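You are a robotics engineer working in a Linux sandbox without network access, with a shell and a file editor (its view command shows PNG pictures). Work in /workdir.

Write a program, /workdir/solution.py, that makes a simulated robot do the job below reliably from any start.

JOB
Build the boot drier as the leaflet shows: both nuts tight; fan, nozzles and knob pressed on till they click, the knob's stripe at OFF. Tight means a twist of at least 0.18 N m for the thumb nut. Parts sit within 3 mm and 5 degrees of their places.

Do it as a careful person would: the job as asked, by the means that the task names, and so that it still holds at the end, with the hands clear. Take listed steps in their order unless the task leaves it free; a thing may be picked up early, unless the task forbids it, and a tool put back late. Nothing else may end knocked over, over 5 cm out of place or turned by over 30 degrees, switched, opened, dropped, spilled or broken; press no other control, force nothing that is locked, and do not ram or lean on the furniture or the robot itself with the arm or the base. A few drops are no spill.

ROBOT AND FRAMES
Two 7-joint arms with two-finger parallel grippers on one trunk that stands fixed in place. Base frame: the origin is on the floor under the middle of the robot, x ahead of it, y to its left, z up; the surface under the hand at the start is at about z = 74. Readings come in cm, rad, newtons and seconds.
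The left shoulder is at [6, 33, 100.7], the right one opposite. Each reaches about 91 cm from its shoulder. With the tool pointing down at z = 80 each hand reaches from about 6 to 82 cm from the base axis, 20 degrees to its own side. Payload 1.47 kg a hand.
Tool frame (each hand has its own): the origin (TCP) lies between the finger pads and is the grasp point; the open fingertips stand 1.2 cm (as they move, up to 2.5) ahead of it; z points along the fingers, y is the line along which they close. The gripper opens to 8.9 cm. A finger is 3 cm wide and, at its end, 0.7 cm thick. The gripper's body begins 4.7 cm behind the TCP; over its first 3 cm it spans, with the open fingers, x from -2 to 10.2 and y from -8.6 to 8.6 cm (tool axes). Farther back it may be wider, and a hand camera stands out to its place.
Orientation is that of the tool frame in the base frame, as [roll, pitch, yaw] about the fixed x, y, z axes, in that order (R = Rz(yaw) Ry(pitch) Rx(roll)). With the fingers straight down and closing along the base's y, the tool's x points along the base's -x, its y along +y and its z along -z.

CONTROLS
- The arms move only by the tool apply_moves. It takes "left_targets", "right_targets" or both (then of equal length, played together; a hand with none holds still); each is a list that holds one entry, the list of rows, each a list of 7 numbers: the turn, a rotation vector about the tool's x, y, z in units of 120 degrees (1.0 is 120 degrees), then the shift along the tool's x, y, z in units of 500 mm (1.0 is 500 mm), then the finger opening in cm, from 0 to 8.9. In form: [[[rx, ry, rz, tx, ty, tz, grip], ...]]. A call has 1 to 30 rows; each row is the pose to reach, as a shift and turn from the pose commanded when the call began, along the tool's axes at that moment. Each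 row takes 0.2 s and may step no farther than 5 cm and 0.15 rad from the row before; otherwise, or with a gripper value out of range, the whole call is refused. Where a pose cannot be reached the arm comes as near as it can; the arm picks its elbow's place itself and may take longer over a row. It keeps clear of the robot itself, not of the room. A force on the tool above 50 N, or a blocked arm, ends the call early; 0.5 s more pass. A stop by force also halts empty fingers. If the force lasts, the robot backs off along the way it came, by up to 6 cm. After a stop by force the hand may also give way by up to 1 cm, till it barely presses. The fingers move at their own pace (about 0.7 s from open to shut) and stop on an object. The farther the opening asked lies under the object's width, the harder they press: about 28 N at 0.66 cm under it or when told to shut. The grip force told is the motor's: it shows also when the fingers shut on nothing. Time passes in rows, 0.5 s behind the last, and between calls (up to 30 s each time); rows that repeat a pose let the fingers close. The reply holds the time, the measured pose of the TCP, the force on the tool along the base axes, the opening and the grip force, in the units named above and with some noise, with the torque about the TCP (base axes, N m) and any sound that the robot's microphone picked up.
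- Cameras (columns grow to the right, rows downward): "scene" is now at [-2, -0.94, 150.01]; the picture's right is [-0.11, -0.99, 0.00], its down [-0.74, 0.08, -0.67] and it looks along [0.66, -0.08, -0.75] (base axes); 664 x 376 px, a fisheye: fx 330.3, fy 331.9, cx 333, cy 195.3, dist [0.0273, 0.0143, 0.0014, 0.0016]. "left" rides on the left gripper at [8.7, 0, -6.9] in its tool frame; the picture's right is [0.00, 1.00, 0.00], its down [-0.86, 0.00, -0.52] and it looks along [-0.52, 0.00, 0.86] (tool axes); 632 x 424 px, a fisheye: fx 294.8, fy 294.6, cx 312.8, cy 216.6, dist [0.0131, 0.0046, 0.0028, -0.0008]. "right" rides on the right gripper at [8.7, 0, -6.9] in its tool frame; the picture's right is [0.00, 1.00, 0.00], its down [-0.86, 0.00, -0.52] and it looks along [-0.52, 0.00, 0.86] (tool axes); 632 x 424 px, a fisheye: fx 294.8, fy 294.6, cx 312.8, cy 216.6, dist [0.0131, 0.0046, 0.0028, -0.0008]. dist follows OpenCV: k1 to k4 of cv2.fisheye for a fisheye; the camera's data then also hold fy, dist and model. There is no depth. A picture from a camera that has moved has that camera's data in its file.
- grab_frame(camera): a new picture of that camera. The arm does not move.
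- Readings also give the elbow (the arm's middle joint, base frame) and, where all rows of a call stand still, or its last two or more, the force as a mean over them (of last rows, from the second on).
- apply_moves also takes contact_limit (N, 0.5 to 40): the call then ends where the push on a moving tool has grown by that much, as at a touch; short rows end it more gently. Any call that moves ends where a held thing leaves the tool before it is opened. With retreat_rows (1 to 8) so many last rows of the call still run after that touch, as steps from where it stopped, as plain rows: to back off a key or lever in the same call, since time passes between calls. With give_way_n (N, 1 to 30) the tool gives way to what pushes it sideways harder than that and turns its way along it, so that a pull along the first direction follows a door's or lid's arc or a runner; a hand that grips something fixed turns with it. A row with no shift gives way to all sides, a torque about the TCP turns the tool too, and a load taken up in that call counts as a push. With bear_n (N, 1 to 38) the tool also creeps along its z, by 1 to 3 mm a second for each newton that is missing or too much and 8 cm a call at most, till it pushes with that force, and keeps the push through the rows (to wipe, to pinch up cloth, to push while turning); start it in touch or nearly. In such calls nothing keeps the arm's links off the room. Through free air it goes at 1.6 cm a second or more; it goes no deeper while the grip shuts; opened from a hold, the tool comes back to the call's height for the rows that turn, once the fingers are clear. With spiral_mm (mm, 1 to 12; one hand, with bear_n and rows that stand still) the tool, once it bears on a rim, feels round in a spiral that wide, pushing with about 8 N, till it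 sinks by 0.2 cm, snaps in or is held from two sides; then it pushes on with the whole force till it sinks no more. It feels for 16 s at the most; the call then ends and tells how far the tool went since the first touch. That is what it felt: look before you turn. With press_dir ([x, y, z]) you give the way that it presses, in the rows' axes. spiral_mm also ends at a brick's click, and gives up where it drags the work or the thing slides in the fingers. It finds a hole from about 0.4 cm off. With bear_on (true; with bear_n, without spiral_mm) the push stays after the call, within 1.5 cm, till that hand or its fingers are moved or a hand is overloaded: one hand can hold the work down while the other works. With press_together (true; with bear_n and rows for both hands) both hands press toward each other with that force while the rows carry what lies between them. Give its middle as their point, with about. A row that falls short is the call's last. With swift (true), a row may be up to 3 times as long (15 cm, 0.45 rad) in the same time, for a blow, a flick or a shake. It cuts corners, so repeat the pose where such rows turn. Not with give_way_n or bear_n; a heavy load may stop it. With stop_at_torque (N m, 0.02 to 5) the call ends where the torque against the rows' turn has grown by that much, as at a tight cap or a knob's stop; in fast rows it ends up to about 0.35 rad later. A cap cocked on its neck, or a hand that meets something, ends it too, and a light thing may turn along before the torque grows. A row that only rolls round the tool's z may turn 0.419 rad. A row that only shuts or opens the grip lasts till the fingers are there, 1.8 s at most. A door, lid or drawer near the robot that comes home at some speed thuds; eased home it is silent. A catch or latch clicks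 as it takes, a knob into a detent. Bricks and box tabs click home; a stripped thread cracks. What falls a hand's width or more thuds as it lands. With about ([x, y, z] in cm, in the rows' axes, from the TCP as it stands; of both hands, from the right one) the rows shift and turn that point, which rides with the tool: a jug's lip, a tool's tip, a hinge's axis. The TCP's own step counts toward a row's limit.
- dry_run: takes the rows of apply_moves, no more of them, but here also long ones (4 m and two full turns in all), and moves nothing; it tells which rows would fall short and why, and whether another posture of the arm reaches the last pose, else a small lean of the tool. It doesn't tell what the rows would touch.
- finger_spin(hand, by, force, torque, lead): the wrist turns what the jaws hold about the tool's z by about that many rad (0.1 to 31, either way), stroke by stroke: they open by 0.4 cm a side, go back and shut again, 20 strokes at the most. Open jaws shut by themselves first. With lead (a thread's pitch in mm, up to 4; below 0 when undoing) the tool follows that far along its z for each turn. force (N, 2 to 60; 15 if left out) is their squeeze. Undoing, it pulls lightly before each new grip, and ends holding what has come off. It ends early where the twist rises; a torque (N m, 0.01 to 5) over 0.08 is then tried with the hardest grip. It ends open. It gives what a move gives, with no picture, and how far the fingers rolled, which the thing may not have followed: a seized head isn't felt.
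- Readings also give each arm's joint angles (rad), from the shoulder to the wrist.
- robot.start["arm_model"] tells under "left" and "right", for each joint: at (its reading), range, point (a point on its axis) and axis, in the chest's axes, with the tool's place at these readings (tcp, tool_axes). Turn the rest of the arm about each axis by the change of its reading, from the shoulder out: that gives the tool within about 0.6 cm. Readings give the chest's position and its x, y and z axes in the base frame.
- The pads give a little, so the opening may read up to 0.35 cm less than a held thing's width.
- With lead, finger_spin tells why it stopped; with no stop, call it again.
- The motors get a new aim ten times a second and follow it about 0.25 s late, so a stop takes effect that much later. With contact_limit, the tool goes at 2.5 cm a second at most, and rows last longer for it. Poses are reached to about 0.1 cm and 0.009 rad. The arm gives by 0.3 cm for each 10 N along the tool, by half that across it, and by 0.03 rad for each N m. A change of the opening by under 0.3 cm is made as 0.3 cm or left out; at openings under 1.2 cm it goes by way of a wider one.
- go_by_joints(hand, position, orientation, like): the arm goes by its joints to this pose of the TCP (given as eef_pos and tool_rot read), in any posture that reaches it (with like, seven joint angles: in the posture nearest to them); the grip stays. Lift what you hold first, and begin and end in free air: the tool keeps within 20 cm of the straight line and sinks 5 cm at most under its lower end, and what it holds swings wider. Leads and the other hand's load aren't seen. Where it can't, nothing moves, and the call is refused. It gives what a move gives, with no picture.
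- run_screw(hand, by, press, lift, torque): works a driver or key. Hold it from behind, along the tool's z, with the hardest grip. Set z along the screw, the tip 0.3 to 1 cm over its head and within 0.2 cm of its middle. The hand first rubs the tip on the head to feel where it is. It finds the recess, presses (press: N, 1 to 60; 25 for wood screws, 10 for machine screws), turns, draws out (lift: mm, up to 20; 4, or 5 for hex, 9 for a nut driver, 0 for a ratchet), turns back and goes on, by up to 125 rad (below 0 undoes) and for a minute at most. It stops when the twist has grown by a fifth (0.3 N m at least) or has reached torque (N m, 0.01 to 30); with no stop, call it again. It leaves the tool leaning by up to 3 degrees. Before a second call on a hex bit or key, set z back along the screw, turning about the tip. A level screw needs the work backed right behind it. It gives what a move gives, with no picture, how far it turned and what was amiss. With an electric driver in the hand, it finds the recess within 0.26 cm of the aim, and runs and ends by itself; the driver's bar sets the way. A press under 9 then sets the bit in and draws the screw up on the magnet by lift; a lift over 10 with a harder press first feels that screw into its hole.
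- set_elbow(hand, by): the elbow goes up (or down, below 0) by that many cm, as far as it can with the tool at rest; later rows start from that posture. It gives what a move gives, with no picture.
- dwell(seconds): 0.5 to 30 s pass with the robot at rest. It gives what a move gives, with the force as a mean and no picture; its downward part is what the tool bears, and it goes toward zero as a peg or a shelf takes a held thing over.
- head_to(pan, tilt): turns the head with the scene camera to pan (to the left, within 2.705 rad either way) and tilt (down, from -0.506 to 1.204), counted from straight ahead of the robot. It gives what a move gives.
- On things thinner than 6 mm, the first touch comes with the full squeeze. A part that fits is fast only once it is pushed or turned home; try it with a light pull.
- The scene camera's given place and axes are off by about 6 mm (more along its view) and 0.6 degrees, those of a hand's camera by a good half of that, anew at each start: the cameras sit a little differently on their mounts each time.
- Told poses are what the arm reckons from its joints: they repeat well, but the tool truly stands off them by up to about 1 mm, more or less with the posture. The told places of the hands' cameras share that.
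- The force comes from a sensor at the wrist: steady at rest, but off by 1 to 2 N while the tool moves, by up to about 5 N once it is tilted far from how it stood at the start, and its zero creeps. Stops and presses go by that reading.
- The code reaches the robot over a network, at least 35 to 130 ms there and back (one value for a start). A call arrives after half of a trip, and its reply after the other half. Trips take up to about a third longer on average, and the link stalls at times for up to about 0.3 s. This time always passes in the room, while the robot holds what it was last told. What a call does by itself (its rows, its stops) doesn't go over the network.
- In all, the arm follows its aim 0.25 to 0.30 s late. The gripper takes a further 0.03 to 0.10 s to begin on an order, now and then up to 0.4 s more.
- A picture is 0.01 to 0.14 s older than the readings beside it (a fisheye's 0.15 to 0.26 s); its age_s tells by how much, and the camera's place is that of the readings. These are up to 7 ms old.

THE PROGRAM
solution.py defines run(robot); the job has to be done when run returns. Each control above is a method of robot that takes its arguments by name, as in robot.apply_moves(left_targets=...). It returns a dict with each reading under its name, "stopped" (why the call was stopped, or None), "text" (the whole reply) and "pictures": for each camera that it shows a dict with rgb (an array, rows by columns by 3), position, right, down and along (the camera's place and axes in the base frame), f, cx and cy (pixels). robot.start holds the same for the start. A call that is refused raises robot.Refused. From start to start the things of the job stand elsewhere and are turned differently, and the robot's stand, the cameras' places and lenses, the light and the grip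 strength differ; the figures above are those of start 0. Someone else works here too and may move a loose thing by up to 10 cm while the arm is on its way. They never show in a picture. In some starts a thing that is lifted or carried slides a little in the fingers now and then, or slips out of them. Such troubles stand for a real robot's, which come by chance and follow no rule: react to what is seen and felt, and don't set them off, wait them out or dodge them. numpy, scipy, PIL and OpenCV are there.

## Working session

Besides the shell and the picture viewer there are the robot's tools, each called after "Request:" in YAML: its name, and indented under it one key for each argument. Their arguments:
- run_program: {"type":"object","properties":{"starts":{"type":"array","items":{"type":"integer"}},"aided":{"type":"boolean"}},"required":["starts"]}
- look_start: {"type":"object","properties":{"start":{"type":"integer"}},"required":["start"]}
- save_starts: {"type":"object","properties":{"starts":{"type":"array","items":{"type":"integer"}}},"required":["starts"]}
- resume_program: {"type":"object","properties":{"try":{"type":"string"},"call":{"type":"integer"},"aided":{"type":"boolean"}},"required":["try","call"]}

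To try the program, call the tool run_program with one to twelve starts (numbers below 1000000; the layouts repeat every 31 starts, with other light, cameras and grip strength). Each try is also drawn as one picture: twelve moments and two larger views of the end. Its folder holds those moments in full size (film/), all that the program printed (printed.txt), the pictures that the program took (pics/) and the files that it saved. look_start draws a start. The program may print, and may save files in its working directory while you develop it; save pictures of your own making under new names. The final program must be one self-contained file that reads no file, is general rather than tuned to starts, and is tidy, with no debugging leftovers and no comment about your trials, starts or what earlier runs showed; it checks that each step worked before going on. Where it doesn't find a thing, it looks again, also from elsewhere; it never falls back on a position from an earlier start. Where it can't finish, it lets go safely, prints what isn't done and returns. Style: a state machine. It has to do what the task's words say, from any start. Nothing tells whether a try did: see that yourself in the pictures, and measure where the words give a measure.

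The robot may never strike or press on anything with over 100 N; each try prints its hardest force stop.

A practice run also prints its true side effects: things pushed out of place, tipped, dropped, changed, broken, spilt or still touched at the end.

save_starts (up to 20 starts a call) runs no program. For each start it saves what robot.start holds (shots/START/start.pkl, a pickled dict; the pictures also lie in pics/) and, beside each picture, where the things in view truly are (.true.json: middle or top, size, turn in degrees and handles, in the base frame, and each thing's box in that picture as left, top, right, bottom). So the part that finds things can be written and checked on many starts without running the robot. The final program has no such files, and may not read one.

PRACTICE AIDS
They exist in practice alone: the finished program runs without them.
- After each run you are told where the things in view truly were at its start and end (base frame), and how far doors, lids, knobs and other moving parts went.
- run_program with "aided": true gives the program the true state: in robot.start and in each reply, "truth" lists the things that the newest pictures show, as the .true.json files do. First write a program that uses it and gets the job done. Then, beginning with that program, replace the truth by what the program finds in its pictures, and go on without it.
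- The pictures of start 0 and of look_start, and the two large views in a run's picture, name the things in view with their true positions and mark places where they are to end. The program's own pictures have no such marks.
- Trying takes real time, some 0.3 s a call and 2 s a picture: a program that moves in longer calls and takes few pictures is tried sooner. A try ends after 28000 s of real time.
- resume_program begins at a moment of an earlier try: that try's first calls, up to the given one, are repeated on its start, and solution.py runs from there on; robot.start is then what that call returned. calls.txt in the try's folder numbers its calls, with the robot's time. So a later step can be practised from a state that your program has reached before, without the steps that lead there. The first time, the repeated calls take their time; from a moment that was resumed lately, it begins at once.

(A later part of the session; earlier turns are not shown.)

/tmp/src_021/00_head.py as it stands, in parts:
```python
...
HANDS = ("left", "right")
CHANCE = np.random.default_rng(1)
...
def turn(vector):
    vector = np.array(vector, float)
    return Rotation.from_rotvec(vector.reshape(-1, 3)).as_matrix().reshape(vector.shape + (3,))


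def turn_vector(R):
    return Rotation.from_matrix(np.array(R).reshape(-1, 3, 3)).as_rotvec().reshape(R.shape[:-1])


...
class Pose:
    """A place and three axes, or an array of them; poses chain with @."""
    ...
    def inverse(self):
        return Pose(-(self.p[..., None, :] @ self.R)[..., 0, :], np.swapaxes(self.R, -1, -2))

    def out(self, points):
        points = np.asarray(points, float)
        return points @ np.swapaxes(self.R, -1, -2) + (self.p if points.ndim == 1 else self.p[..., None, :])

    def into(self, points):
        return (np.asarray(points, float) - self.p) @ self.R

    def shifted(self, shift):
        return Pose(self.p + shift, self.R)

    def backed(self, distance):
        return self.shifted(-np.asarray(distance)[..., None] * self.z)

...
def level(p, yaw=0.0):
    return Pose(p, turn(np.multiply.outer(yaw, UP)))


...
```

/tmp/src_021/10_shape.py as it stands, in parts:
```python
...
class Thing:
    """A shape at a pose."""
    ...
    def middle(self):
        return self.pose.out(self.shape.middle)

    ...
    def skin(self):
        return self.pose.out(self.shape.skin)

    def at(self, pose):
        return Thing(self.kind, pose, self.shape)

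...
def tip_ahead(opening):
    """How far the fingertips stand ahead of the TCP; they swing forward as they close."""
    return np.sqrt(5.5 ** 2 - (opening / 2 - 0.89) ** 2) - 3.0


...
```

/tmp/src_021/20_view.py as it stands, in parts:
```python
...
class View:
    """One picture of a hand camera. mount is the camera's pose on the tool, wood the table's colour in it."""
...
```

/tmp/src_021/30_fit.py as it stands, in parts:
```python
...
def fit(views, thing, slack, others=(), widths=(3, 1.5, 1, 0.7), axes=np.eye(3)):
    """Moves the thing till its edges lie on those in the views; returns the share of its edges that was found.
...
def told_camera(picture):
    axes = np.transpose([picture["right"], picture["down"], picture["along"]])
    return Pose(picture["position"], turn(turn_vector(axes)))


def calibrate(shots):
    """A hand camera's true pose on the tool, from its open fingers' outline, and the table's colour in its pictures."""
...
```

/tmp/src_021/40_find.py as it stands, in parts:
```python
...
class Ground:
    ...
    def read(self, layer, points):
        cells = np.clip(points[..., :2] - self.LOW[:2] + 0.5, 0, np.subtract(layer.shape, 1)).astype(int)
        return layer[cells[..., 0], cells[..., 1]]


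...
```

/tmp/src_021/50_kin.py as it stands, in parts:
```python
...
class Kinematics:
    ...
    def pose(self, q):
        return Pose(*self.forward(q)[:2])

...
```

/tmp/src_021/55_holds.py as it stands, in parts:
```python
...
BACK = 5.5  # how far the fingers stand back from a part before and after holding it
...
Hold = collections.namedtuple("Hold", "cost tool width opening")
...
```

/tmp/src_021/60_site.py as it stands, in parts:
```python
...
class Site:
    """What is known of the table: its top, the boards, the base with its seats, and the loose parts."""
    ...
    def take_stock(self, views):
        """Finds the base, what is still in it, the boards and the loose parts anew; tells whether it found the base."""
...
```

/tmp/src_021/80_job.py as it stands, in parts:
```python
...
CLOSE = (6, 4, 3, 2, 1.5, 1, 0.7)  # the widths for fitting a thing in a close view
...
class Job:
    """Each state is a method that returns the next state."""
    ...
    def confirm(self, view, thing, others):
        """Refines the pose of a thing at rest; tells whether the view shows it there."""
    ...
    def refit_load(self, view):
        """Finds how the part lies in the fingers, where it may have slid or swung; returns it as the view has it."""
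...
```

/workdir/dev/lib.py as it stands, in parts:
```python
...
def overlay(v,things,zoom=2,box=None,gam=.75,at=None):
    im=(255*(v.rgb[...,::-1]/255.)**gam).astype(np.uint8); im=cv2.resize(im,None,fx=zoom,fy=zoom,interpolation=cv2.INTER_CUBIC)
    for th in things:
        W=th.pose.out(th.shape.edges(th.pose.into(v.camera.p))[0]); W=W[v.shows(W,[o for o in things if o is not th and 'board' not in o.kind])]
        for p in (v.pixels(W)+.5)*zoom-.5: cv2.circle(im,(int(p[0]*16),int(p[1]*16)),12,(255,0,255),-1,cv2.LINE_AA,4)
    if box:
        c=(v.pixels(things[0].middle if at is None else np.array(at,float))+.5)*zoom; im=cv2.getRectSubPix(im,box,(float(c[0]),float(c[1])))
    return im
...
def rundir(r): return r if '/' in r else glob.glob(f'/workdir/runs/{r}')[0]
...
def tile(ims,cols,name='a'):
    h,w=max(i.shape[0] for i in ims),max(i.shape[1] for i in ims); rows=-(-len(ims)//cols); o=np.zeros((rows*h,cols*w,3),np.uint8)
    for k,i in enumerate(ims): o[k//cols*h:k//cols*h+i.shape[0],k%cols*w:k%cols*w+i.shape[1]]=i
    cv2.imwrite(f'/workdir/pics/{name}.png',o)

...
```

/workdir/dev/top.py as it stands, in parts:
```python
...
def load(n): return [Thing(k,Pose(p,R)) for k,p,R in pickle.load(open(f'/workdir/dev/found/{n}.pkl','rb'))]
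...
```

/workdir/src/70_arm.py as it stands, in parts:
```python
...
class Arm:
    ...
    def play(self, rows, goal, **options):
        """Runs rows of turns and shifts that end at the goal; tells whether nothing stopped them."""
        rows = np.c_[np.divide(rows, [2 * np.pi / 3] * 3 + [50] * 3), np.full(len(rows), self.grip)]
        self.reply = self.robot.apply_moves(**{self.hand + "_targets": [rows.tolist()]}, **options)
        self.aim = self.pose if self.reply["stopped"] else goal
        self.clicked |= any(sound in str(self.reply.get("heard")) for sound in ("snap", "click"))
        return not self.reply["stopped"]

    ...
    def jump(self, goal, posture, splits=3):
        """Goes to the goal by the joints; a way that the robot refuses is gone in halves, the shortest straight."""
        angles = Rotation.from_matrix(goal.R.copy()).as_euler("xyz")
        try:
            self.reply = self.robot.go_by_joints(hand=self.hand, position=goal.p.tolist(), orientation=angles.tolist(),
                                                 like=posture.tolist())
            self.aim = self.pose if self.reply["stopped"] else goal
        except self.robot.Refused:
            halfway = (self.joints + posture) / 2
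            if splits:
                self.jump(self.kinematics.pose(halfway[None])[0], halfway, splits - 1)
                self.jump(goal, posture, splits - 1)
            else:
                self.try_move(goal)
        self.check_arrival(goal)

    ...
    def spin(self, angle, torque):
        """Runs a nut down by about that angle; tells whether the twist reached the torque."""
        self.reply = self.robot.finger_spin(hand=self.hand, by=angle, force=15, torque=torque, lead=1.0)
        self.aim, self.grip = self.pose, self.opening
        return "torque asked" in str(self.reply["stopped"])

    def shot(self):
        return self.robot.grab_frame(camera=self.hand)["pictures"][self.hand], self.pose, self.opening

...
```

View /tmp/sheet.png

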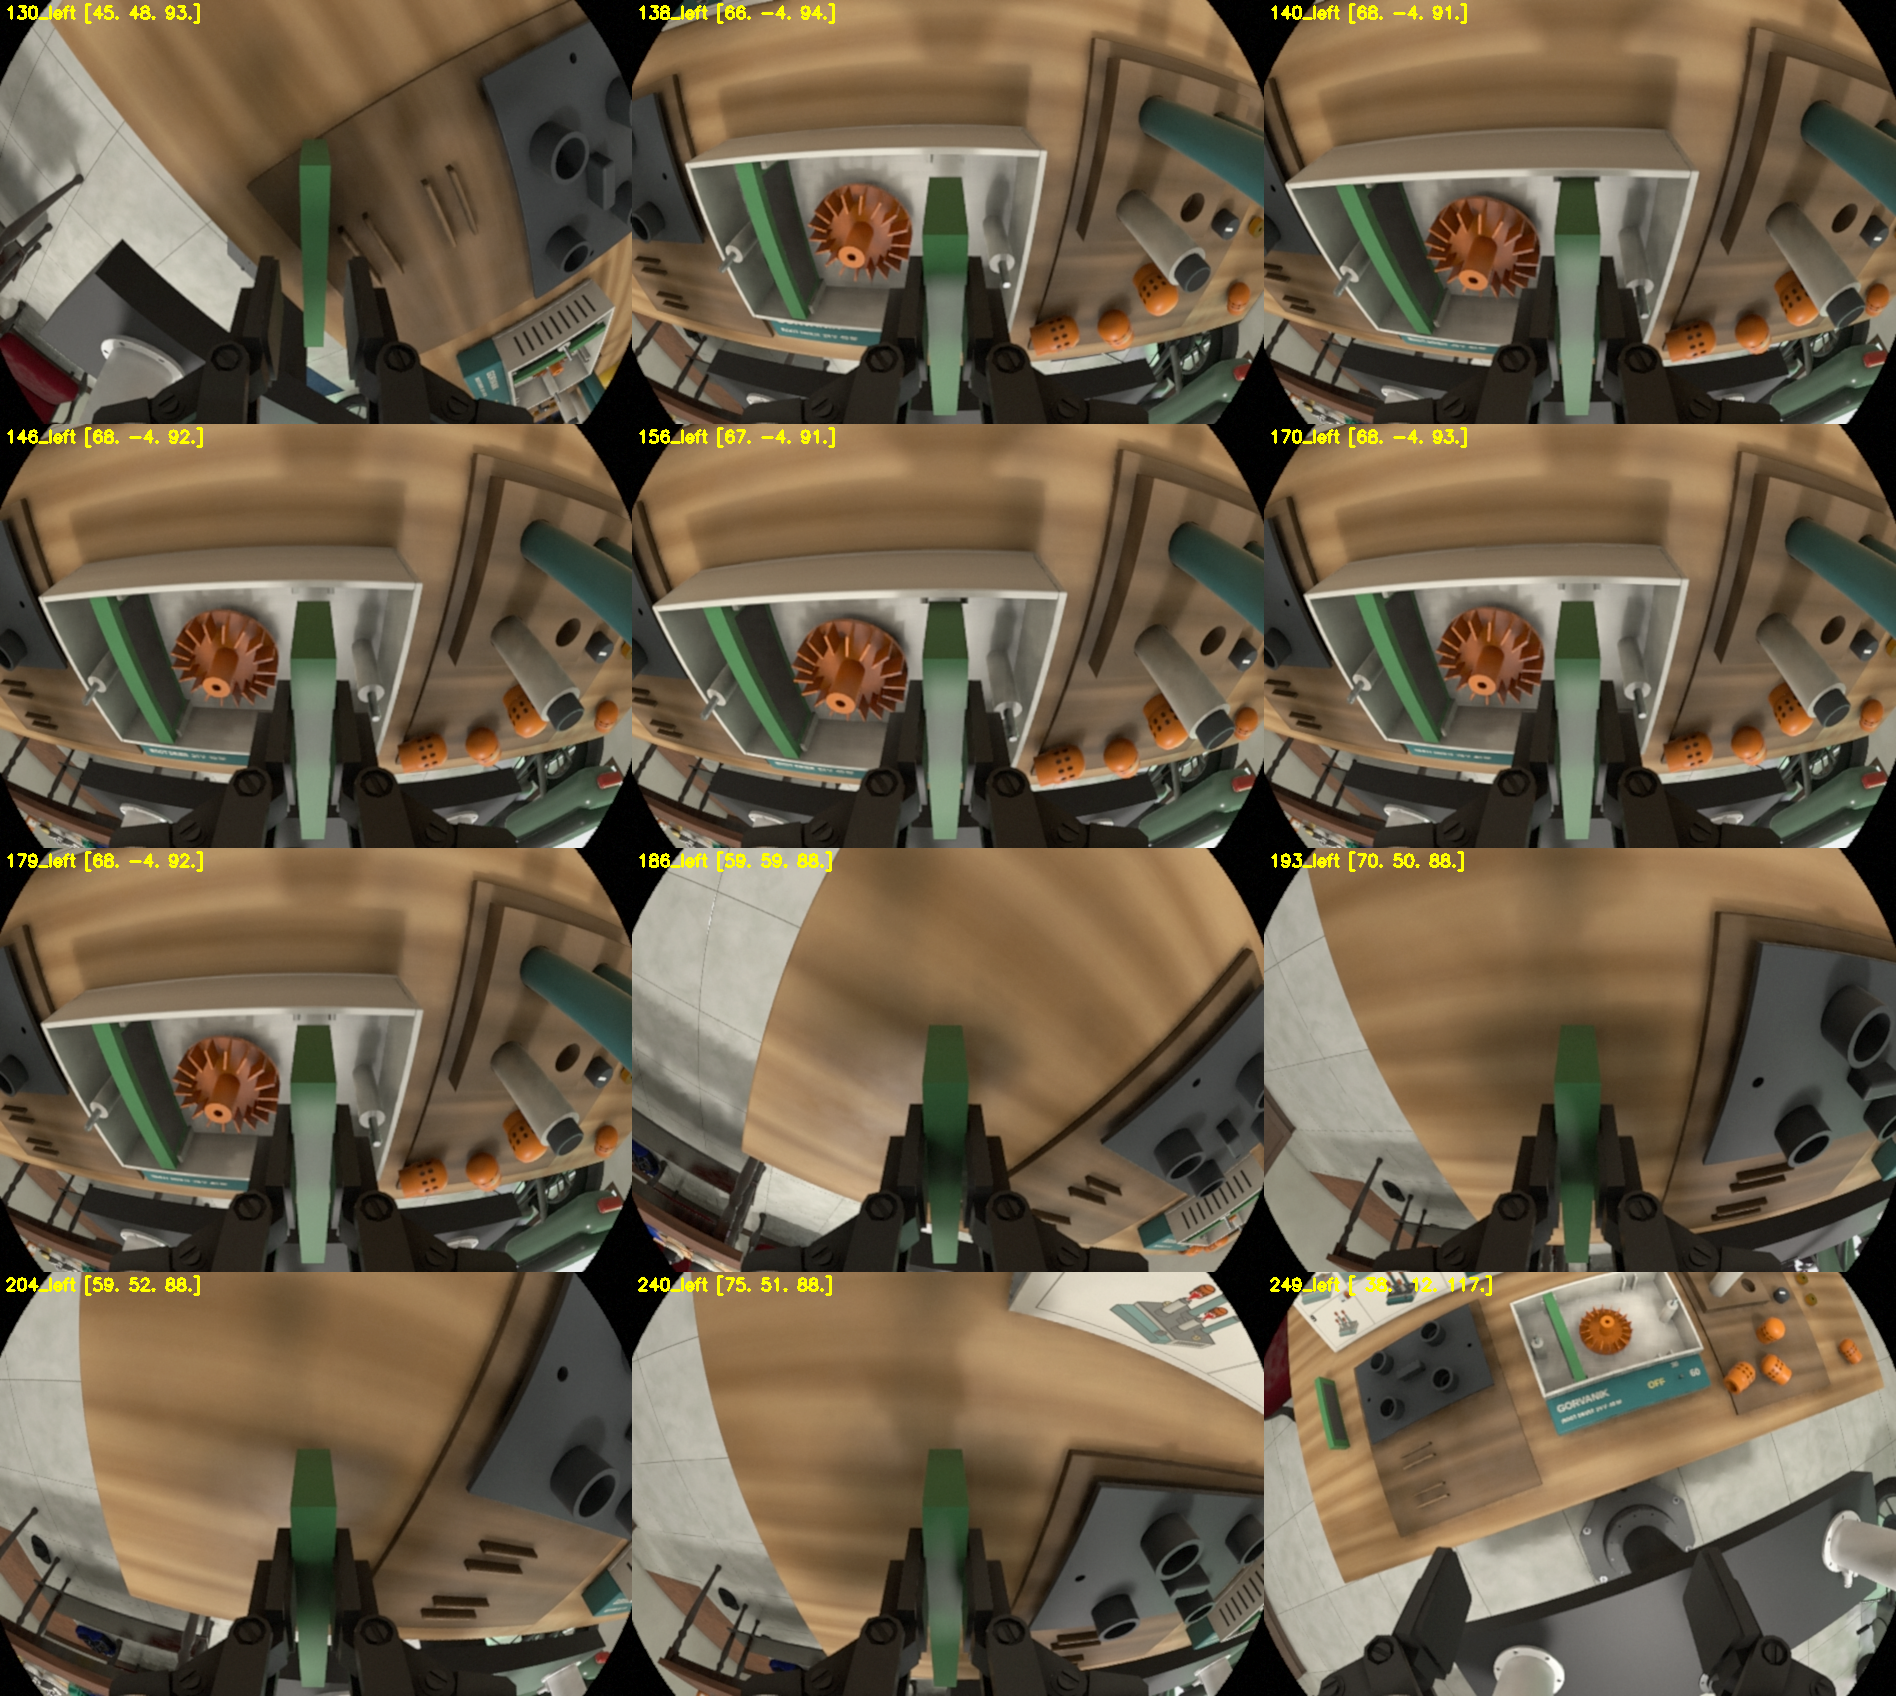

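```bash
cd /workdir; cat runs/021_start73/pics/138_left.json | head -c 900; echo; sed -n 40,80p dev/lib.py; cat >> dev/lib.py <<'EOF'
import json
def rawshot(r,name,opening=8.87):
    j=json.load(open(f'{r}/pics/{name}.json')); pic={**j,'rgb':cv2.imread(f'{r}/pics/{name}.png')[...,::-1].copy()}
    h=name.split('_')[1]; j0=json.load(open(f'{r}/pics/000_{h}.json'))
    R=np.transpose([[0,1,0],[-0.856,0,-0.517],[-0.517,0,0.856]]); m=Pose((8.7,0,-6.9),turn(turn_vector(R)))
    if hasattr(rawshot,'mount'): m=rawshot.mount[h]
    return pic,told_camera(j)@m.inverse(),opening
EOF
```

```text
{"position": [66.47, -4.41, 94.3], "right": [-0.0017, -1.0, -0.0038], "down": [-0.8554, -0.0006, 0.518], "along": [-0.518, 0.0041, -0.8554], "f": 294.8, "cx": 312.8, "cy": 216.6, "fy": 294.6, "dist": [0.0131, 0.0046, 0.0028, -0.0008], "model": "fisheye", "age_s": 0.17}
    v=View(pic,d['tool'],d['opening'],*(d['camera'] or loadstate(r,60).arms[HANDS.index(d['hand'])].camera)); v.d=d; v.pic=pic; return v
def loadstate(r,n):
    """the last state saved at or before call n"""
    fs=[f for f in glob.glob(rundir(r)+'/s0*.pk')+glob.glob(rundir(r)+'/s1*.pk') if int(os.path.basename(f)[1:5])<=n]
    return undump(max(fs,key=lambda f:(int(os.path.basename(f)[1:5]),'choose' not in f)))
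def tile(ims,cols,name='a'):
    h,w=max(i.shape[0] for i in ims),max(i.shape[1] for i in ims); rows=-(-len(ims)//cols); o=np.zeros((rows*h,cols*w,3),np.uint8)
    for k,i in enumerate(ims): o[k//cols*h:k//cols*h+i.shape[0],k%cols*w:k%cols*w+i.shape[1]]=i
    cv2.imwrite(f'/workdir/pics/{name}.png',o)

def viewnums(r,a=0,b=9999): return [n for n in sorted(int(f[-7:-3]) for f in glob.glob(rundir(r)+'/v*.pk')) if a<=n<=b]
def runsurvey(r):
    V=[];ns=viewnums(r)[:12]
    for h in HANDS:
        W=[v for v in (loadview(r,n) for n in ns) if v.d['hand']==h and v.tool.p[2]>103]; S=[(v.pic,v.tool,v.d['opening']) for v in W]; cal=calibrate(S); V+=[View(*s,*cal) for s in S]
    return V
def score(site,n):
    TR=truths(n); out=[]; worst=0
    for t in [site.base]+site.loose:
        c=t.pose.out((0,-2.5,3.8)) if t.kind=='base' else t.middle
        k,p,y,tilt=min((x for x in TR if x[0]==t.kind),key=lambda x:np.linalg.norm(x[1]-c)); e=np.linalg.norm(p-c); mine=np.degrees(angle_between(t.pose.z,UP))
        if t.kind=='filter': mine=min(mine,180-mine); tilt=min(tilt,180-tilt)
        if e>.45 or abs(mine-tilt)>8: out.append(f'{t.kind} at {c} err {e:.2f} tilt {mine:.0f} vs {tilt}')
        else: worst=max(worst,e)
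    return f'n={len(site.loose)} worst {worst:.2f} '+'; '.join(out)
```

Request:
save_starts:
  starts: [73]

```text
shots/73: start.pkl, pics/000_scene.true.json, pics/000_right.true.json, pics/000_left.true.json
```

```bash
cd /workdir; cat >> dev/lib.py <<'EOF'
def rawrun(r):
    """mounts and calibration of a run that had no hooks"""
    r=rundir(r); n=int(r.split('start')[-1]); st=pickle.load(open(f'/workdir/shots/{n}/start.pkl','rb')); rawshot.mount={}; cal={}
    for h in HANDS:
        tool=Pose(st[h+'_eef_pos'],Rotation.from_euler('xyz',st[h+'_tool_rot']).as_matrix())
        rawshot.mount[h]=tool.inverse()@told_camera(st['pictures'][h])
    names=[os.path.basename(f)[:-4] for f in sorted(glob.glob(r+'/pics/*.png'),key=lambda f:int(os.path.basename(f).split('_')[0]))][3:]
    first={h:[x for x in names[:12] if h in x] for h in HANDS}
    for h in HANDS: cal[h]=calibrate([rawshot(r,x) for x in first[h]])
    return r,names,lambda name,opening=8.87: View(*rawshot(r,name,opening),*cal[name.split('_')[1]])
EOF
cat > /tmp/a.py <<'EOF'
exec(open('/workdir/dev/lib.py').read())
r,names,view=rawrun('021_start73')
site=Site(); site.take_stock([view(x) for x in names[:12]])
F=[t for t in site.loose if t.kind=='filter']; 
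for f in F: print(f.middle,f.pose.z,f.pose.yaw)
f=min(F,key=lambda f:f.middle[0])
v=view('130_left',2.6); print(v.tool.p,v.tool.z)
th=f.at(f.pose); print(fit([v],th,[.25,.25,.02,.003,.003,.02],(),CLOSE),th.middle)
ims=[overlay(v,[th],2,(500,800))]
tool=v.tool.backed(-BACK); load=th.at(tool.inverse()@th.pose); print('load',load.middle,turn_vector(load.pose.R))
for n in '138_left 140_left 179_left 186_left 240_left'.split():
    v=view(n,1.2); held=load.at(v.tool@load.pose); print(n,'tool',v.tool.p,v.tool.z,'nominal',held.middle,held.pose.z,'low',held.skin[:,2].min())
    pinch=Pose((0,0,tip_ahead(1.4)-.7)); res=[]
    for x,z,swing in CHANCE.normal(size=(60,3))*[.8,.8,.2]:
        slid=load.at(v.tool@pinch@Pose((x,0,z),turn([0,swing,0]))@pinch.inverse()@load.pose)
        s=fit([v],slid,[.5,.04,.5,.003,.2,.003],(),CLOSE,v.tool.R); res.append((s,slid))
    res.sort(key=lambda a:-a[0])
    for s,t in res[:60:6]: print('   %.2f'%s,v.tool.into(t.middle),np.degrees(turn_vector((v.tool.inverse()@t.pose).R@load.pose.R.T)),'low %.2f'%t.skin[:,2].min())
    ims.append(overlay(v,[res[0][1]],2,(300,800),at=v.tool.out((3,0,0))))
tile(ims,6)
EOF
python3 /tmp/a.py
```

```text
[47.39 34.96 77.13] [ 0. -0.  1.] -3.1408978104432688
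[38.02 38.3  77.13] [0. 0. 1.] -0.5972680413808245
[39.9  41.13 85.68] [ 0. -0. -1.]
0.551671563933629 [38.03 38.25 77.13]
load [-3.43  0.07  3.05] [-2.22 -2.22 -0.  ]
138_left tool [57.75 -4.35 87.43] [-0.  0. -1.] nominal [54.32 -4.4  84.38] [ 0. -0.  1.] low 82.15382926552758
   0.64 [-3.6   0.    3.12] [-0.04 -0.54 -0.08] low 82.02
   0.64 [-3.62  0.    3.14] [-0.04 -0.59 -0.08] low 81.99
   0.64 [-3.62  0.    3.14] [-0.04 -0.58 -0.08] low 81.99
   0.63 [-3.63  0.    3.15] [-0.03 -0.58 -0.08] low 81.98
   0.63 [-3.62  0.    3.15] [-0.03 -0.57 -0.09] low 81.98
   0.62 [-3.58  0.    3.04] [-0.04  0.25 -0.08] low 82.14
   0.62 [-3.58  0.    2.97] [-0.05 -1.26 -0.08] low 82.08
   0.59 [-3.66  0.    2.44] [-0.01  5.65 -0.05] low 82.08
   0.55 [-3.72  0.    2.83] [-0.03  2.57 -0.07] low 82.07
   0.43 [-3.79  0.03  1.79] [ 0.03  3.33 -0.19] low 83.01
140_left tool [58.23 -4.35 84.72] [-0.1  0.  -1. ] nominal [54.53 -4.39 82.01] [ 0.1 -0.   1. ] low 79.11962713352207
   0.63 [-3.63  0.    3.15] [-0.04 -0.57 -0.07] low 78.97
   0.63 [-3.62  0.    3.15] [-0.04 -0.57 -0.07] low 78.97
   0.62 [-3.87 -0.    2.44] [-0.02  6.62 -0.04] low 80.30
   0.61 [-3.58  0.    3.  ] [-0.05 -1.04 -0.06] low 79.06
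   0.61 [-3.58  0.    2.99] [-0.05 -1.17 -0.07] low 79.06
   0.60 [-3.52  0.    2.81] [-0.05 -1.67 -0.06] low 79.17
   0.60 [-3.55  0.    2.91] [-0.05 -1.34 -0.07] low 79.11
   0.59 [-3.56  0.    3.  ] [-0.05  0.56 -0.06] low 79.25
   0.57 [-3.83 -0.    2.27] [-0.02  5.94 -0.04] low 80.54
   0.40 [-3.62  0.01  3.19] [ -0.01 -11.08  -0.1 ] low 77.74
179_left tool [58.52 -4.24 86.43] [-0.09 -0.   -1.  ] nominal [54.83 -4.28 83.71] [ 0.09 -0.    1.  ] low 80.85511660187535
   0.66 [-3.63 -0.    3.15] [-0.04 -0.61 -0.05] low 80.70
   0.64 [-3.62 -0.    3.14] [-0.05 -0.55 -0.05] low 80.72
   0.64 [-3.58 -0.    3.  ] [-0.05 -1.13 -0.04] low 80.79
   0.64 [-3.63 -0.    3.15] [-0.04 -0.59 -0.05] low 80.70
   0.64 [-3.64 -0.    3.16] [-0.05 -0.64 -0.05] low 80.69
   0.63 [-3.62 -0.    3.15] [-0.04 -0.54 -0.05] low 80.71
   0.62 [-3.85 -0.    2.42] [-0.03  6.62 -0.02] low 81.97
   0.61 [-3.57 -0.    3.  ] [-0.05  0.52 -0.05] low 80.98
   0.57 [-3.56  0.    2.91] [-0.05 -1.66 -0.06] low 80.81
   0.31 [-2.95  0.02  3.96] [ -0.05 -11.22   0.07] low 78.63
186_left tool [51.13 54.24 81.47] [-0.07 -0.05 -1.  ] nominal [48.12 52.11 78.74] [0.07 0.05 1.  ] low 75.8963285972881
   0.60 [-3.54  0.    2.99] [-0.03  0.28 -0.07] low 76.00
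   0.60 [-3.54  0.    2.99] [-0.04  0.23 -0.07] low 75.99
   0.60 [-3.55  0.    3.01] [-0.03  0.16 -0.08] low 75.96
   0.60 [-3.51  0.    2.95] [-0.04  0.48 -0.07] low 76.06
   0.59 [-3.49  0.    2.8 ] [-0.04 -1.61 -0.07] low 75.96
   0.59 [-3.59  0.    3.11] [-0.04 -0.56 -0.08] low 75.79
   0.59 [-3.53  0.    2.89] [-0.04 -1.32 -0.07] low 75.90
   0.58 [-3.53  0.    2.9 ] [-0.05 -1.3  -0.07] low 75.90
   0.57 [-3.47  0.    2.72] [-0.05 -2.01 -0.07] low 75.99
   0.37 [-2.39  0.01  0.8 ] [ -0.02 -26.78  -0.09] low 75.27
240_left tool [65.78 50.24 81.54] [-0.09 -0.01 -1.  ] nominal [62.11 49.96 78.8 ] [0.09 0.   1.  ] low 75.96611879240609
   0.61 [-3.52  0.01  3.  ] [-0.03  0.9  -0.11] low 76.13
   0.60 [-3.6   0.01  3.15] [-0.04 -0.27 -0.11] low 75.85
   0.59 [-3.51  0.01  2.91] [-0.05 -0.94 -0.1 ] low 76.00
   0.59 [-3.58  0.01  3.13] [-0.03 -0.2  -0.11] low 75.88
   0.59 [-3.58  0.01  3.13] [-0.01 -0.17 -0.11] low 75.88
   0.59 [-3.56  0.01  3.11] [-0.04 -0.13 -0.11] low 75.90
   0.59 [-3.51  0.    2.92] [-0.04 -0.86 -0.1 ] low 76.00
   0.59 [-3.56  0.01  3.1 ] [-0.03 -0.06 -0.11] low 75.92
   0.58 [-3.52  0.01  2.95] [-0.04 -0.8  -0.11] low 75.98
   0.50 [-3.85  0.02  2.14] [-0.    9.62 -0.12] low 76.95
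```

View /workdir/pics/a.png

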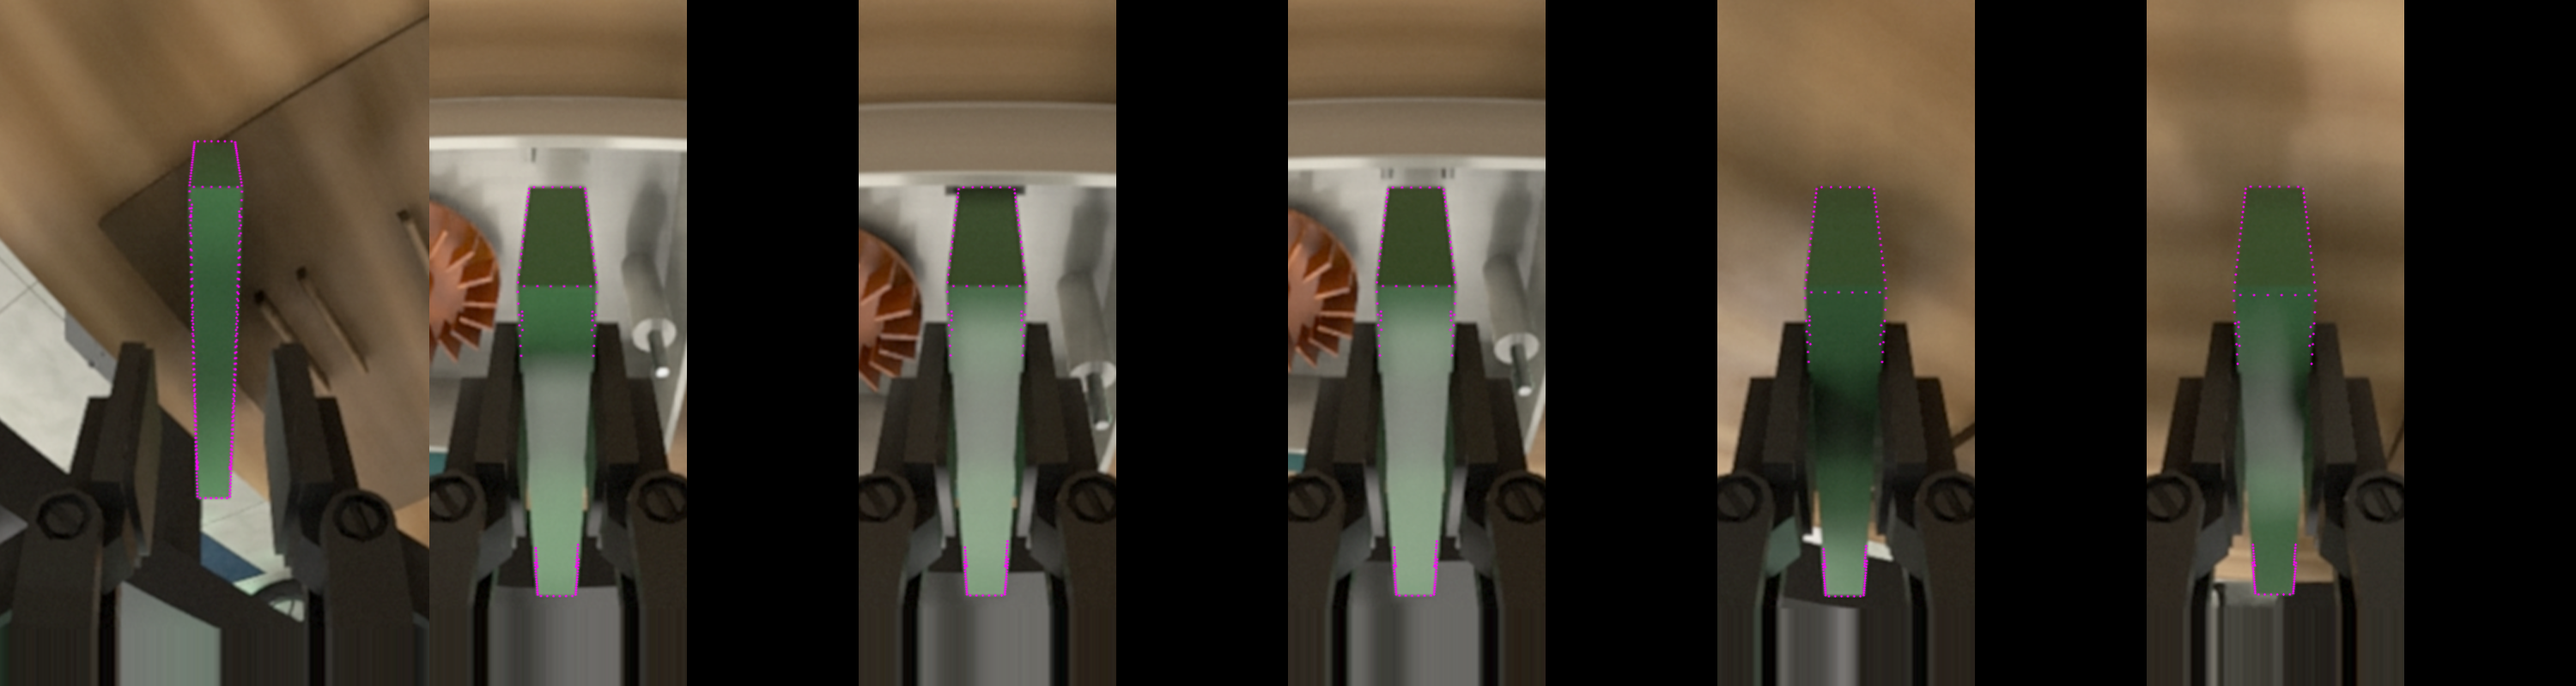

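```bash
cd /workdir; cat > /tmp/a.py <<'EOF'
exec(open('/workdir/dev/lib.py').read())
import types
r,names,view=rawrun('021_start73')
f=Thing('filter',level((38.02,38.3,74.9),-0.5972680413808245))
v=view('130_left',2.6)
job=Job.__new__(Job); job.tries=0
th=f.at(f.pose); print(job.confirm(v,th,[]),th.middle)
tool=v.tool.backed(-BACK); load0=th.at(tool.inverse()@th.pose); print('load',load0.middle,turn_vector(load0.pose.R))
for op in (1.1,1.3,1.4):
  for dy in (0,-0.07):
    v=view('138_left',op)
    load=load0.at(load0.pose.shifted((0,dy,0))); held=load.at(v.tool@load.pose)
    s=fit([v],held,[0.08, 0.04, 0.08, 0.003, 0.01, 0.003], (), CLOSE[1:], v.tool.R); print(op,dy,'nominal',round(s,2),v.tool.into(held.middle))
    for k in range(4):
        job.arm=types.SimpleNamespace(load=load.at(load.pose)); job.move=types.SimpleNamespace(hold=Hold(0,None,1.4,2.6))
        t=job.refit_load(v); print('    ',v.tool.into(t.middle),np.degrees(turn_vector((v.tool.inverse()@t.pose).R@load.pose.R.T)))
EOF
python3 /tmp/a.py; cat dev/reg.py
```

```text
True [38.03 38.25 77.13]
load [-3.43  0.07  3.05] [-2.22 -2.22 -0.  ]
1.1 0 nominal 0.63 [-3.55  0.    3.07]
     [-3.55  0.    3.07] [-0.04 -0.33 -0.08]
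     [-3.55  0.    3.07] [-0.04 -0.33 -0.08]
     [-3.55  0.    3.07] [-0.04 -0.33 -0.08]
     [-3.55  0.    3.07] [-0.04 -0.33 -0.08]
1.1 -0.07 nominal 0.63 [-3.55 -0.01  3.07]
     [-3.55 -0.01  3.07] [-0.02 -0.33 -0.04]
     [-3.55 -0.01  3.07] [-0.02 -0.33 -0.04]
     [-3.55 -0.01  3.07] [-0.02 -0.33 -0.04]
     [-3.55 -0.01  3.07] [-0.02 -0.33 -0.04]
1.3 0 nominal 0.63 [-3.55  0.    3.07]
     [-3.55  0.    3.07] [-0.04 -0.33 -0.08]
     [-3.55  0.    3.07] [-0.04 -0.33 -0.08]
     [-3.55  0.    3.07] [-0.04 -0.33 -0.08]
     [-3.55  0.    3.07] [-0.04 -0.33 -0.08]
1.3 -0.07 nominal 0.63 [-3.55 -0.01  3.07]
     [-3.55 -0.01  3.07] [-0.02 -0.33 -0.04]
     [-3.55 -0.01  3.07] [-0.02 -0.33 -0.04]
     [-3.55 -0.01  3.07] [-0.02 -0.33 -0.04]
     [-3.55 -0.01  3.07] [-0.02 -0.33 -0.04]
1.4 0 nominal 0.55 [-3.54  0.    3.05]
     [-3.78 -0.    2.37] [-0.02  6.81 -0.05]
     [-3.7   0.    2.48] [-0.02  5.51 -0.05]
     [-3.54  0.    3.05] [-0.05 -0.34 -0.07]
     [-3.54  0.    3.05] [-0.05 -0.34 -0.07]
1.4 -0.07 nominal 0.56 [-3.54 -0.01  3.05]
     [-3.71 -0.01  2.5 ] [-0.    5.5  -0.03]
     [-3.75 -0.01  2.53] [-0.    5.39 -0.03]
     [-3.77 -0.01  2.53] [-0.01  5.34 -0.03]
     [-3.72 -0.01  2.5 ] [-0.    5.48 -0.03]
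"""regression of inspect (find_again) and refit_load on logged runs: reg.py inspect|load glob [kinds]"""
exec(open('/workdir/dev/lib.py').read())
def err(t,truth):
    T=[x for x in truth or [] if NAMES.get(x['name'])==t.kind]
    if not T: return 0,0,''
    x=min(T,key=lambda x:np.linalg.norm(np.array(x['centre'])-t.middle)); mine=np.degrees(angle_between(t.pose.z,UP)); tilt=x['tilt']
    if t.kind=='filter': mine=min(mine,180-mine); tilt=min(tilt,180-tilt)
    dy=(np.degrees(t.pose.yaw)-x['yaw']+180)%360-180 if t.kind=='knob' and tilt<20 else 0
    e=np.linalg.norm(t.middle-x['centre'])
    return e,max(abs(mine-tilt),2*abs(dy)),f'{t.kind} {t.middle} err {e:.2f} tilt {mine:.0f}/{tilt} dyaw {dy:.1f}'
mode=sys.argv[1]; kinds=sys.argv[3].split(',') if len(sys.argv)>3 else None; n=0; t0=time.time()
for r in sorted(glob.glob('/workdir/runs/'+sys.argv[2])):
    S=sorted(glob.glob(r+'/s[01]*.pk')); calls=sorted({int(os.path.basename(f)[1:5]) for f in S})
    for f in S:
        c=int(os.path.basename(f)[1:5]); nxt=min([x for x in calls if x>c]+[9999]); ns=viewnums(r,c+1,nxt)
        if mode=='inspect' and f.endswith('inspect.pk') and len(ns)==2:
            j=undump(f)
            if kinds and j.part.kind not in kinds: continue
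            V=[loadview(r,k) for k in ns]; ok=j.site.find_again(j.part,V); e,a,s=err(j.part,V[1].d['truth']); n+=1
            if e>.3 or a>4 or not ok: print(r[14:],c,ok,s)
        if mode=='load' and f.endswith('carry.pk') and ns:
            j=undump(f)
            if kinds and j.arm.part.kind not in kinds: continue
            for k in ns:
                v=loadview(r,k); e,a,s=err(j.refit_load(v),v.d['truth']); n+=1
                if e>.3 or a>3: print(r[14:],k,s)
print(n,'cases',round(time.time()-t0),'s')
```

```bash
cd /workdir; for s in 64 69; do echo == $s; cat runs/021_start$s/calls.txt | sed 's/ s / /; s/apply_moves/M/; s/go_by_joints/J/; s/grab_frame/P/; s/finger_spin/SPIN/' | awk '{printf "%s%s ", ($3=="P"||$3=="SPIN")?$1":"int($2):"", $3} END{print ""}' | tr -d '\n' | sed 's/M /M/g; s/J /J/g'; echo; done
```

```text
== 64
JJ3:7P J5:9P J7:12P J9:15P J11:17P J13:20P JJ16:25P J18:27P J20:29P J22:32P J24:35P J26:38P JJ29:71P J31:74P MJ34:80P MMMMJM41:94P M43:97P MMMMMMMM52:112P MMJ56:118P J58:122P J60:128P J62:131P MMJ66:140P MMMMJM73:155P M75:158P MMMMM81:173P MJ84:179P MMMMJM91:192P M93:195P MMMMM99:210P MMJ103:217P J105:220P J107:226P MJM111:232P MMMMJM118:245P M120:249P MMMMM126:260P JJ129:265P MJM133:272P J135:277P MJM139:285P MMJM144:301P MMMMJM151:315P M153:319P MMMMM159:334P MJJM164:343P M166:408SPIN 167:469SPIN 168:503SPIN M170:504P JJ173:511P MMMMMMJJ182:525P J184:528P J186:529P J188:531P J190:534P J192:536P MJJ196:541P J198:543P J200:546P J202:549P J204:552P J206:555P J208:583P MJM212:591P MJJM217:612P MMMMJM224:627P MMMMJJ231:639P J233:642P MMJ237:651P MMMMJM244:670P M246:673P MMMMM252:683P MMJJ257:691P M259:758SPIN 260:818SPIN 261:851SPIN M263:853P MJJ267:859P J269:861P MMJM274:875P MMMMMMJM283:894P M285:896P MMMMMM292:913P MMJM297:923P J299:926P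 J301:929P J303:933P MMJM308:944P MMMMJ314:956P M316:960P MMMMM322:972P MJM326:981P MMMMJM333:993P M335:996P MMMMM341:1008P MMJ345:1015P J347:1018P J349:1025P J351:1028P MJM355:1048P MMMMMJM363:1077P M365:1079P MMMMM371:1090P MMJM376:1100P MMMMJM383:1121P M385:1124P MMMMM391:1135P MMJM396:1147P J398:1151P J400:1157P J402:1160P J404:1166P J406:1170P MJJ410:1177P J412:1181P MMJM417:1206P MMMMJM424:1219P M426:1222P MMMMM432:1233P MJ435:1239P MMMMJJM443:1257P M445:1260P MMMMM451:1271P MMJJ456:1282P MMMMJJ463:1296P J465:1299P J467:1301P J469:1304P J471:1306P J473:1308P MJJ477:1314P J479:1317P J481:1319P J483:1322P J485:1325P J487:1327P J489:1338P J491:1341P J493:1348P J495:1351P MMJM500:1366P MMMMJM507:1386P M509:1388P MMMMMMMMMMMM522:1440P MJMJM528:1461P MMMMMJM536:1487P MMMMMMJM545:1504P J547:1506P J549:1508P J551:1511P J553:1513P J555:1515P MJJ559:1521P J561:1524P J563:1525P J565:1528P J567:1531P J569:1534P J571:1544P J573:1549P MJJM578:1573P MMMMMJM586:1596P M588:1599P MMMMM594:1610P MMJJ599:1620P J601:1622P J603:1623P J605:1625P J607:1628P J609:1630P JJ612:1634P J614:1636P J616:1638P J618:1641P J620:1644P J622:1646P J
== 69
JJ3:8P J5:11P J7:13P J9:16P J11:18P J13:21P JJ16:26P J18:28P J20:29P J22:31P J24:34P J26:37P JM29:70P MJ32:76P MJM36:99P MMMMMJM44:113P MMMMMJJ52:128P J54:130P MJ57:135P MMMMMJM65:149P M67:151P MMMMMMMM76:165P MJ79:169P J81:174P J83:179P J85:181P MMJ89:189P MMMMJM96:203P M98:206P MMMMM104:220P MJ107:225P MMMMJM114:238P M116:241P MMMMM122:255P MJ125:261P J127:264P J129:268P MJM133:275P MMMMJM140:288P M142:292P MMMMM148:304P MJJ152:310P J154:313P MJM158:323P MJ161:328P MMJM166:345P MMMMJM173:358P M175:361P MMMMM181:372P MMJJ186:379P M188:446SPIN 189:507SPIN 190:539SPIN M192:541P JMJM197:552P MMMMMMJJ206:568P J208:570P J210:572P J212:575P J214:577P J216:579P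 MJJ220:584P J222:586P J224:588P J226:591P J228:593P J230:595P J232:625P MJM236:633P MMJM241:644P MMMMMJM249:658P M251:661P MMMMM257:671P MJJM262:680P M264:745SPIN 265:806SPIN 266:839SPIN M268:841P MJMMJ274:849P MJ277:854P MMJ281:861P MMMMJM288:875P M290:878P MMMMMMMM299:892P MMJM304:900P J306:903P J308:906P J310:909P MMJM315:920P MMMMJM322:933P M324:936P MMMMM330:947P MJM334:954P MMMMMJM342:970P M344:973P MMMMM350:984P MMJ354:992P J356:995P J358:999P J360:1003P MMJM365:1018P MMMMJM372:1029P M374:1032P MMMMM380:1043P MJM384:1053P MMMMJM391:1072P M393:1074P MMMMM399:1086P MMJ403:1092P MJ406:1096P MMJ410:1106P J412:1109P J414:1113P J416:1118P J418:1122P J420:1125P MMJ424:1135P MMMJM430:1147P M432:1150P MMMMM438:1161P MJJM443:1177P MMMMJJM451:1196P M453:1198P MMMMM459:1209P MJJ463:1218P MMMMJJM471:1234P M473:1237P MMMMM479:1248P MJM483:1265P MMMMJM490:1281P MMMMMJ497:1292P J499:1295P MJM503:1308P MMMMJJM511:1331P M513:1334P MMMMMM520:1346P MJJ524:1353P J526:1356P J528:1358P J530:1360P J532:1362P J534:1365P MJJ538:1371P J540:1372P J542:1374P J544:1376P J546:1378P J548:1381P J
```

View /workdir/runs/021_start64/film.png

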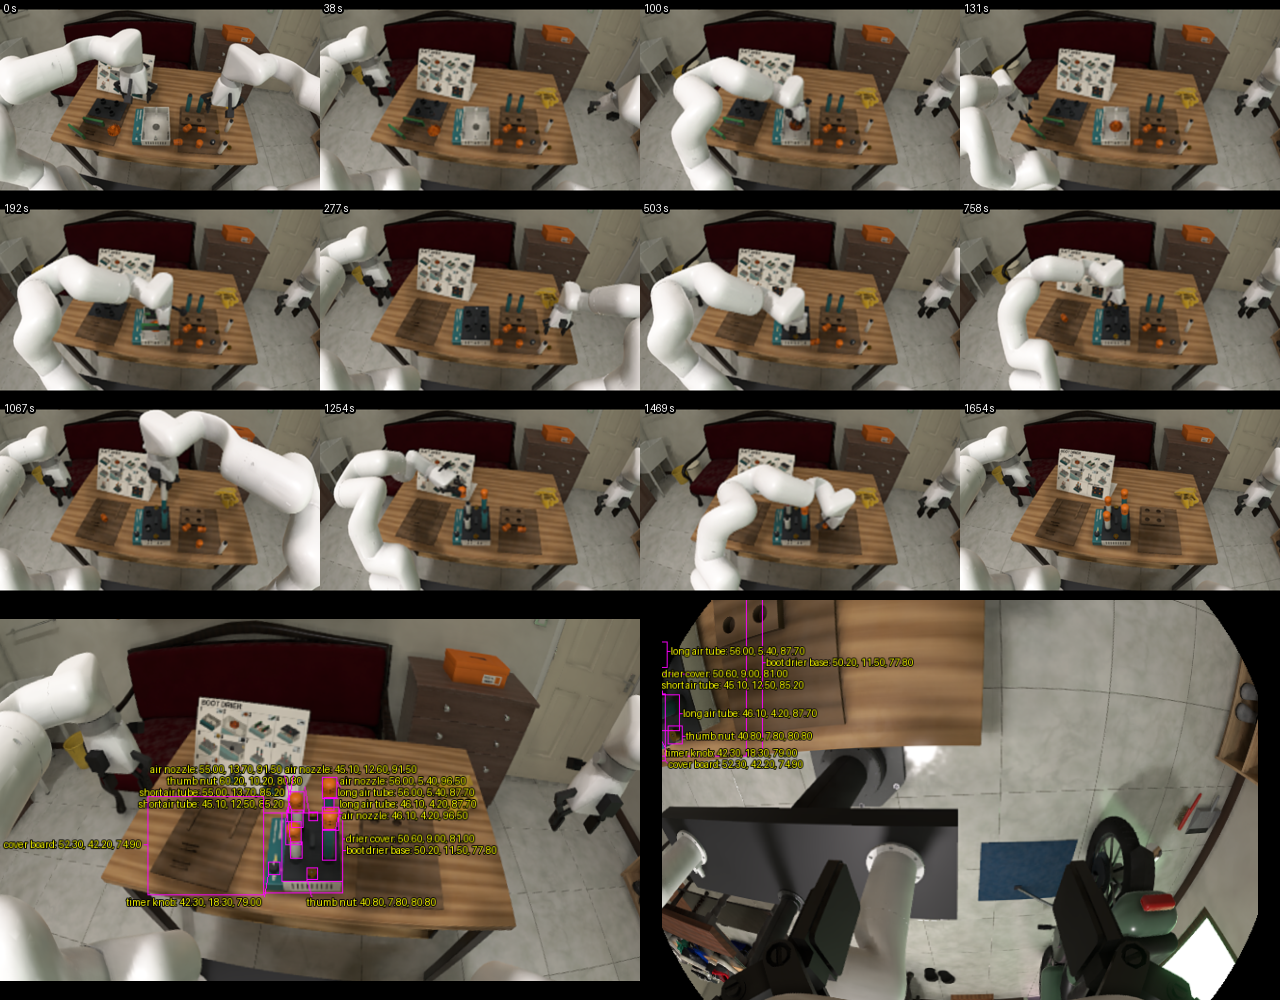

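Request:
save_starts:
  starts: [62,63,64,65,66,67,68,69,70,71,72]

```text
shots/62: start.pkl, pics/000_scene.true.json, pics/000_right.true.json, pics/000_left.true.json
shots/63: start.pkl, pics/000_scene.true.json, pics/000_right.true.json, pics/000_left.true.json
shots/64: start.pkl, pics/000_scene.true.json, pics/000_right.true.json, pics/000_left.true.json
shots/65: start.pkl, pics/000_scene.true.json, pics/000_right.true.json, pics/000_left.true.json
shots/66: start.pkl, pics/000_scene.true.json, pics/000_right.true.json, pics/000_left.true.json
shots/67: start.pkl, pics/000_scene.true.json, pics/000_right.true.json, pics/000_left.true.json
shots/68: start.pkl, pics/000_scene.true.json, pics/000_right.true.json, pics/000_left.true.json
shots/69: start.pkl, pics/000_scene.true.json, pics/000_right.true.json, pics/000_left.true.json
shots/70: start.pkl, pics/000_scene.true.json, pics/000_right.true.json, pics/000_left.true.json
shots/71: start.pkl, pics/000_scene.true.json, pics/000_right.true.json, pics/000_left.true.json
shots/72: start.pkl, pics/000_scene.true.json, pics/000_right.true.json, pics/000_left.true.json
```

```bash
cd /workdir; cat > dev/sheet.py <<'EOF'
"""sheet.py run:call ... (calls that took a picture)"""
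import sys,cv2,numpy as np,json,glob,os
ims=[]
for a in sys.argv[1:]:
    r,cs=a.split(':'); r=glob.glob('/workdir/runs/'+r)[0]
    calls=[int(l.split()[0]) for l in open(r+'/calls.txt') if 'grab_frame' in l]
    names=sorted(glob.glob(r+'/pics/*.png'),key=lambda f:int(os.path.basename(f).split('_')[0]))[3:]
    for c in cs.split(','):
        f=names[calls.index(int(c))]; im=cv2.imread(f); im=(255*(im/255.)**.8).astype(np.uint8); j=json.load(open(f[:-4]+'.json'))
        cv2.putText(im,r[-7:]+' '+c+' '+os.path.basename(f)[:-4]+' '+str(np.round(j['position'],0)),(5,18),0,.55,(0,255,255),2); ims.append(im)
while len(ims)%3: ims.append(0*ims[0])
cv2.imwrite('/tmp/sheet.png',np.vstack([np.hstack(ims[k:k+3]) for k in range(0,len(ims),3)]))
EOF
python3 dev/sheet.py 021_start64:133,135,173,208,212,237 021_start69:152,154,197,232,236,241
```

```text
(no output)
```

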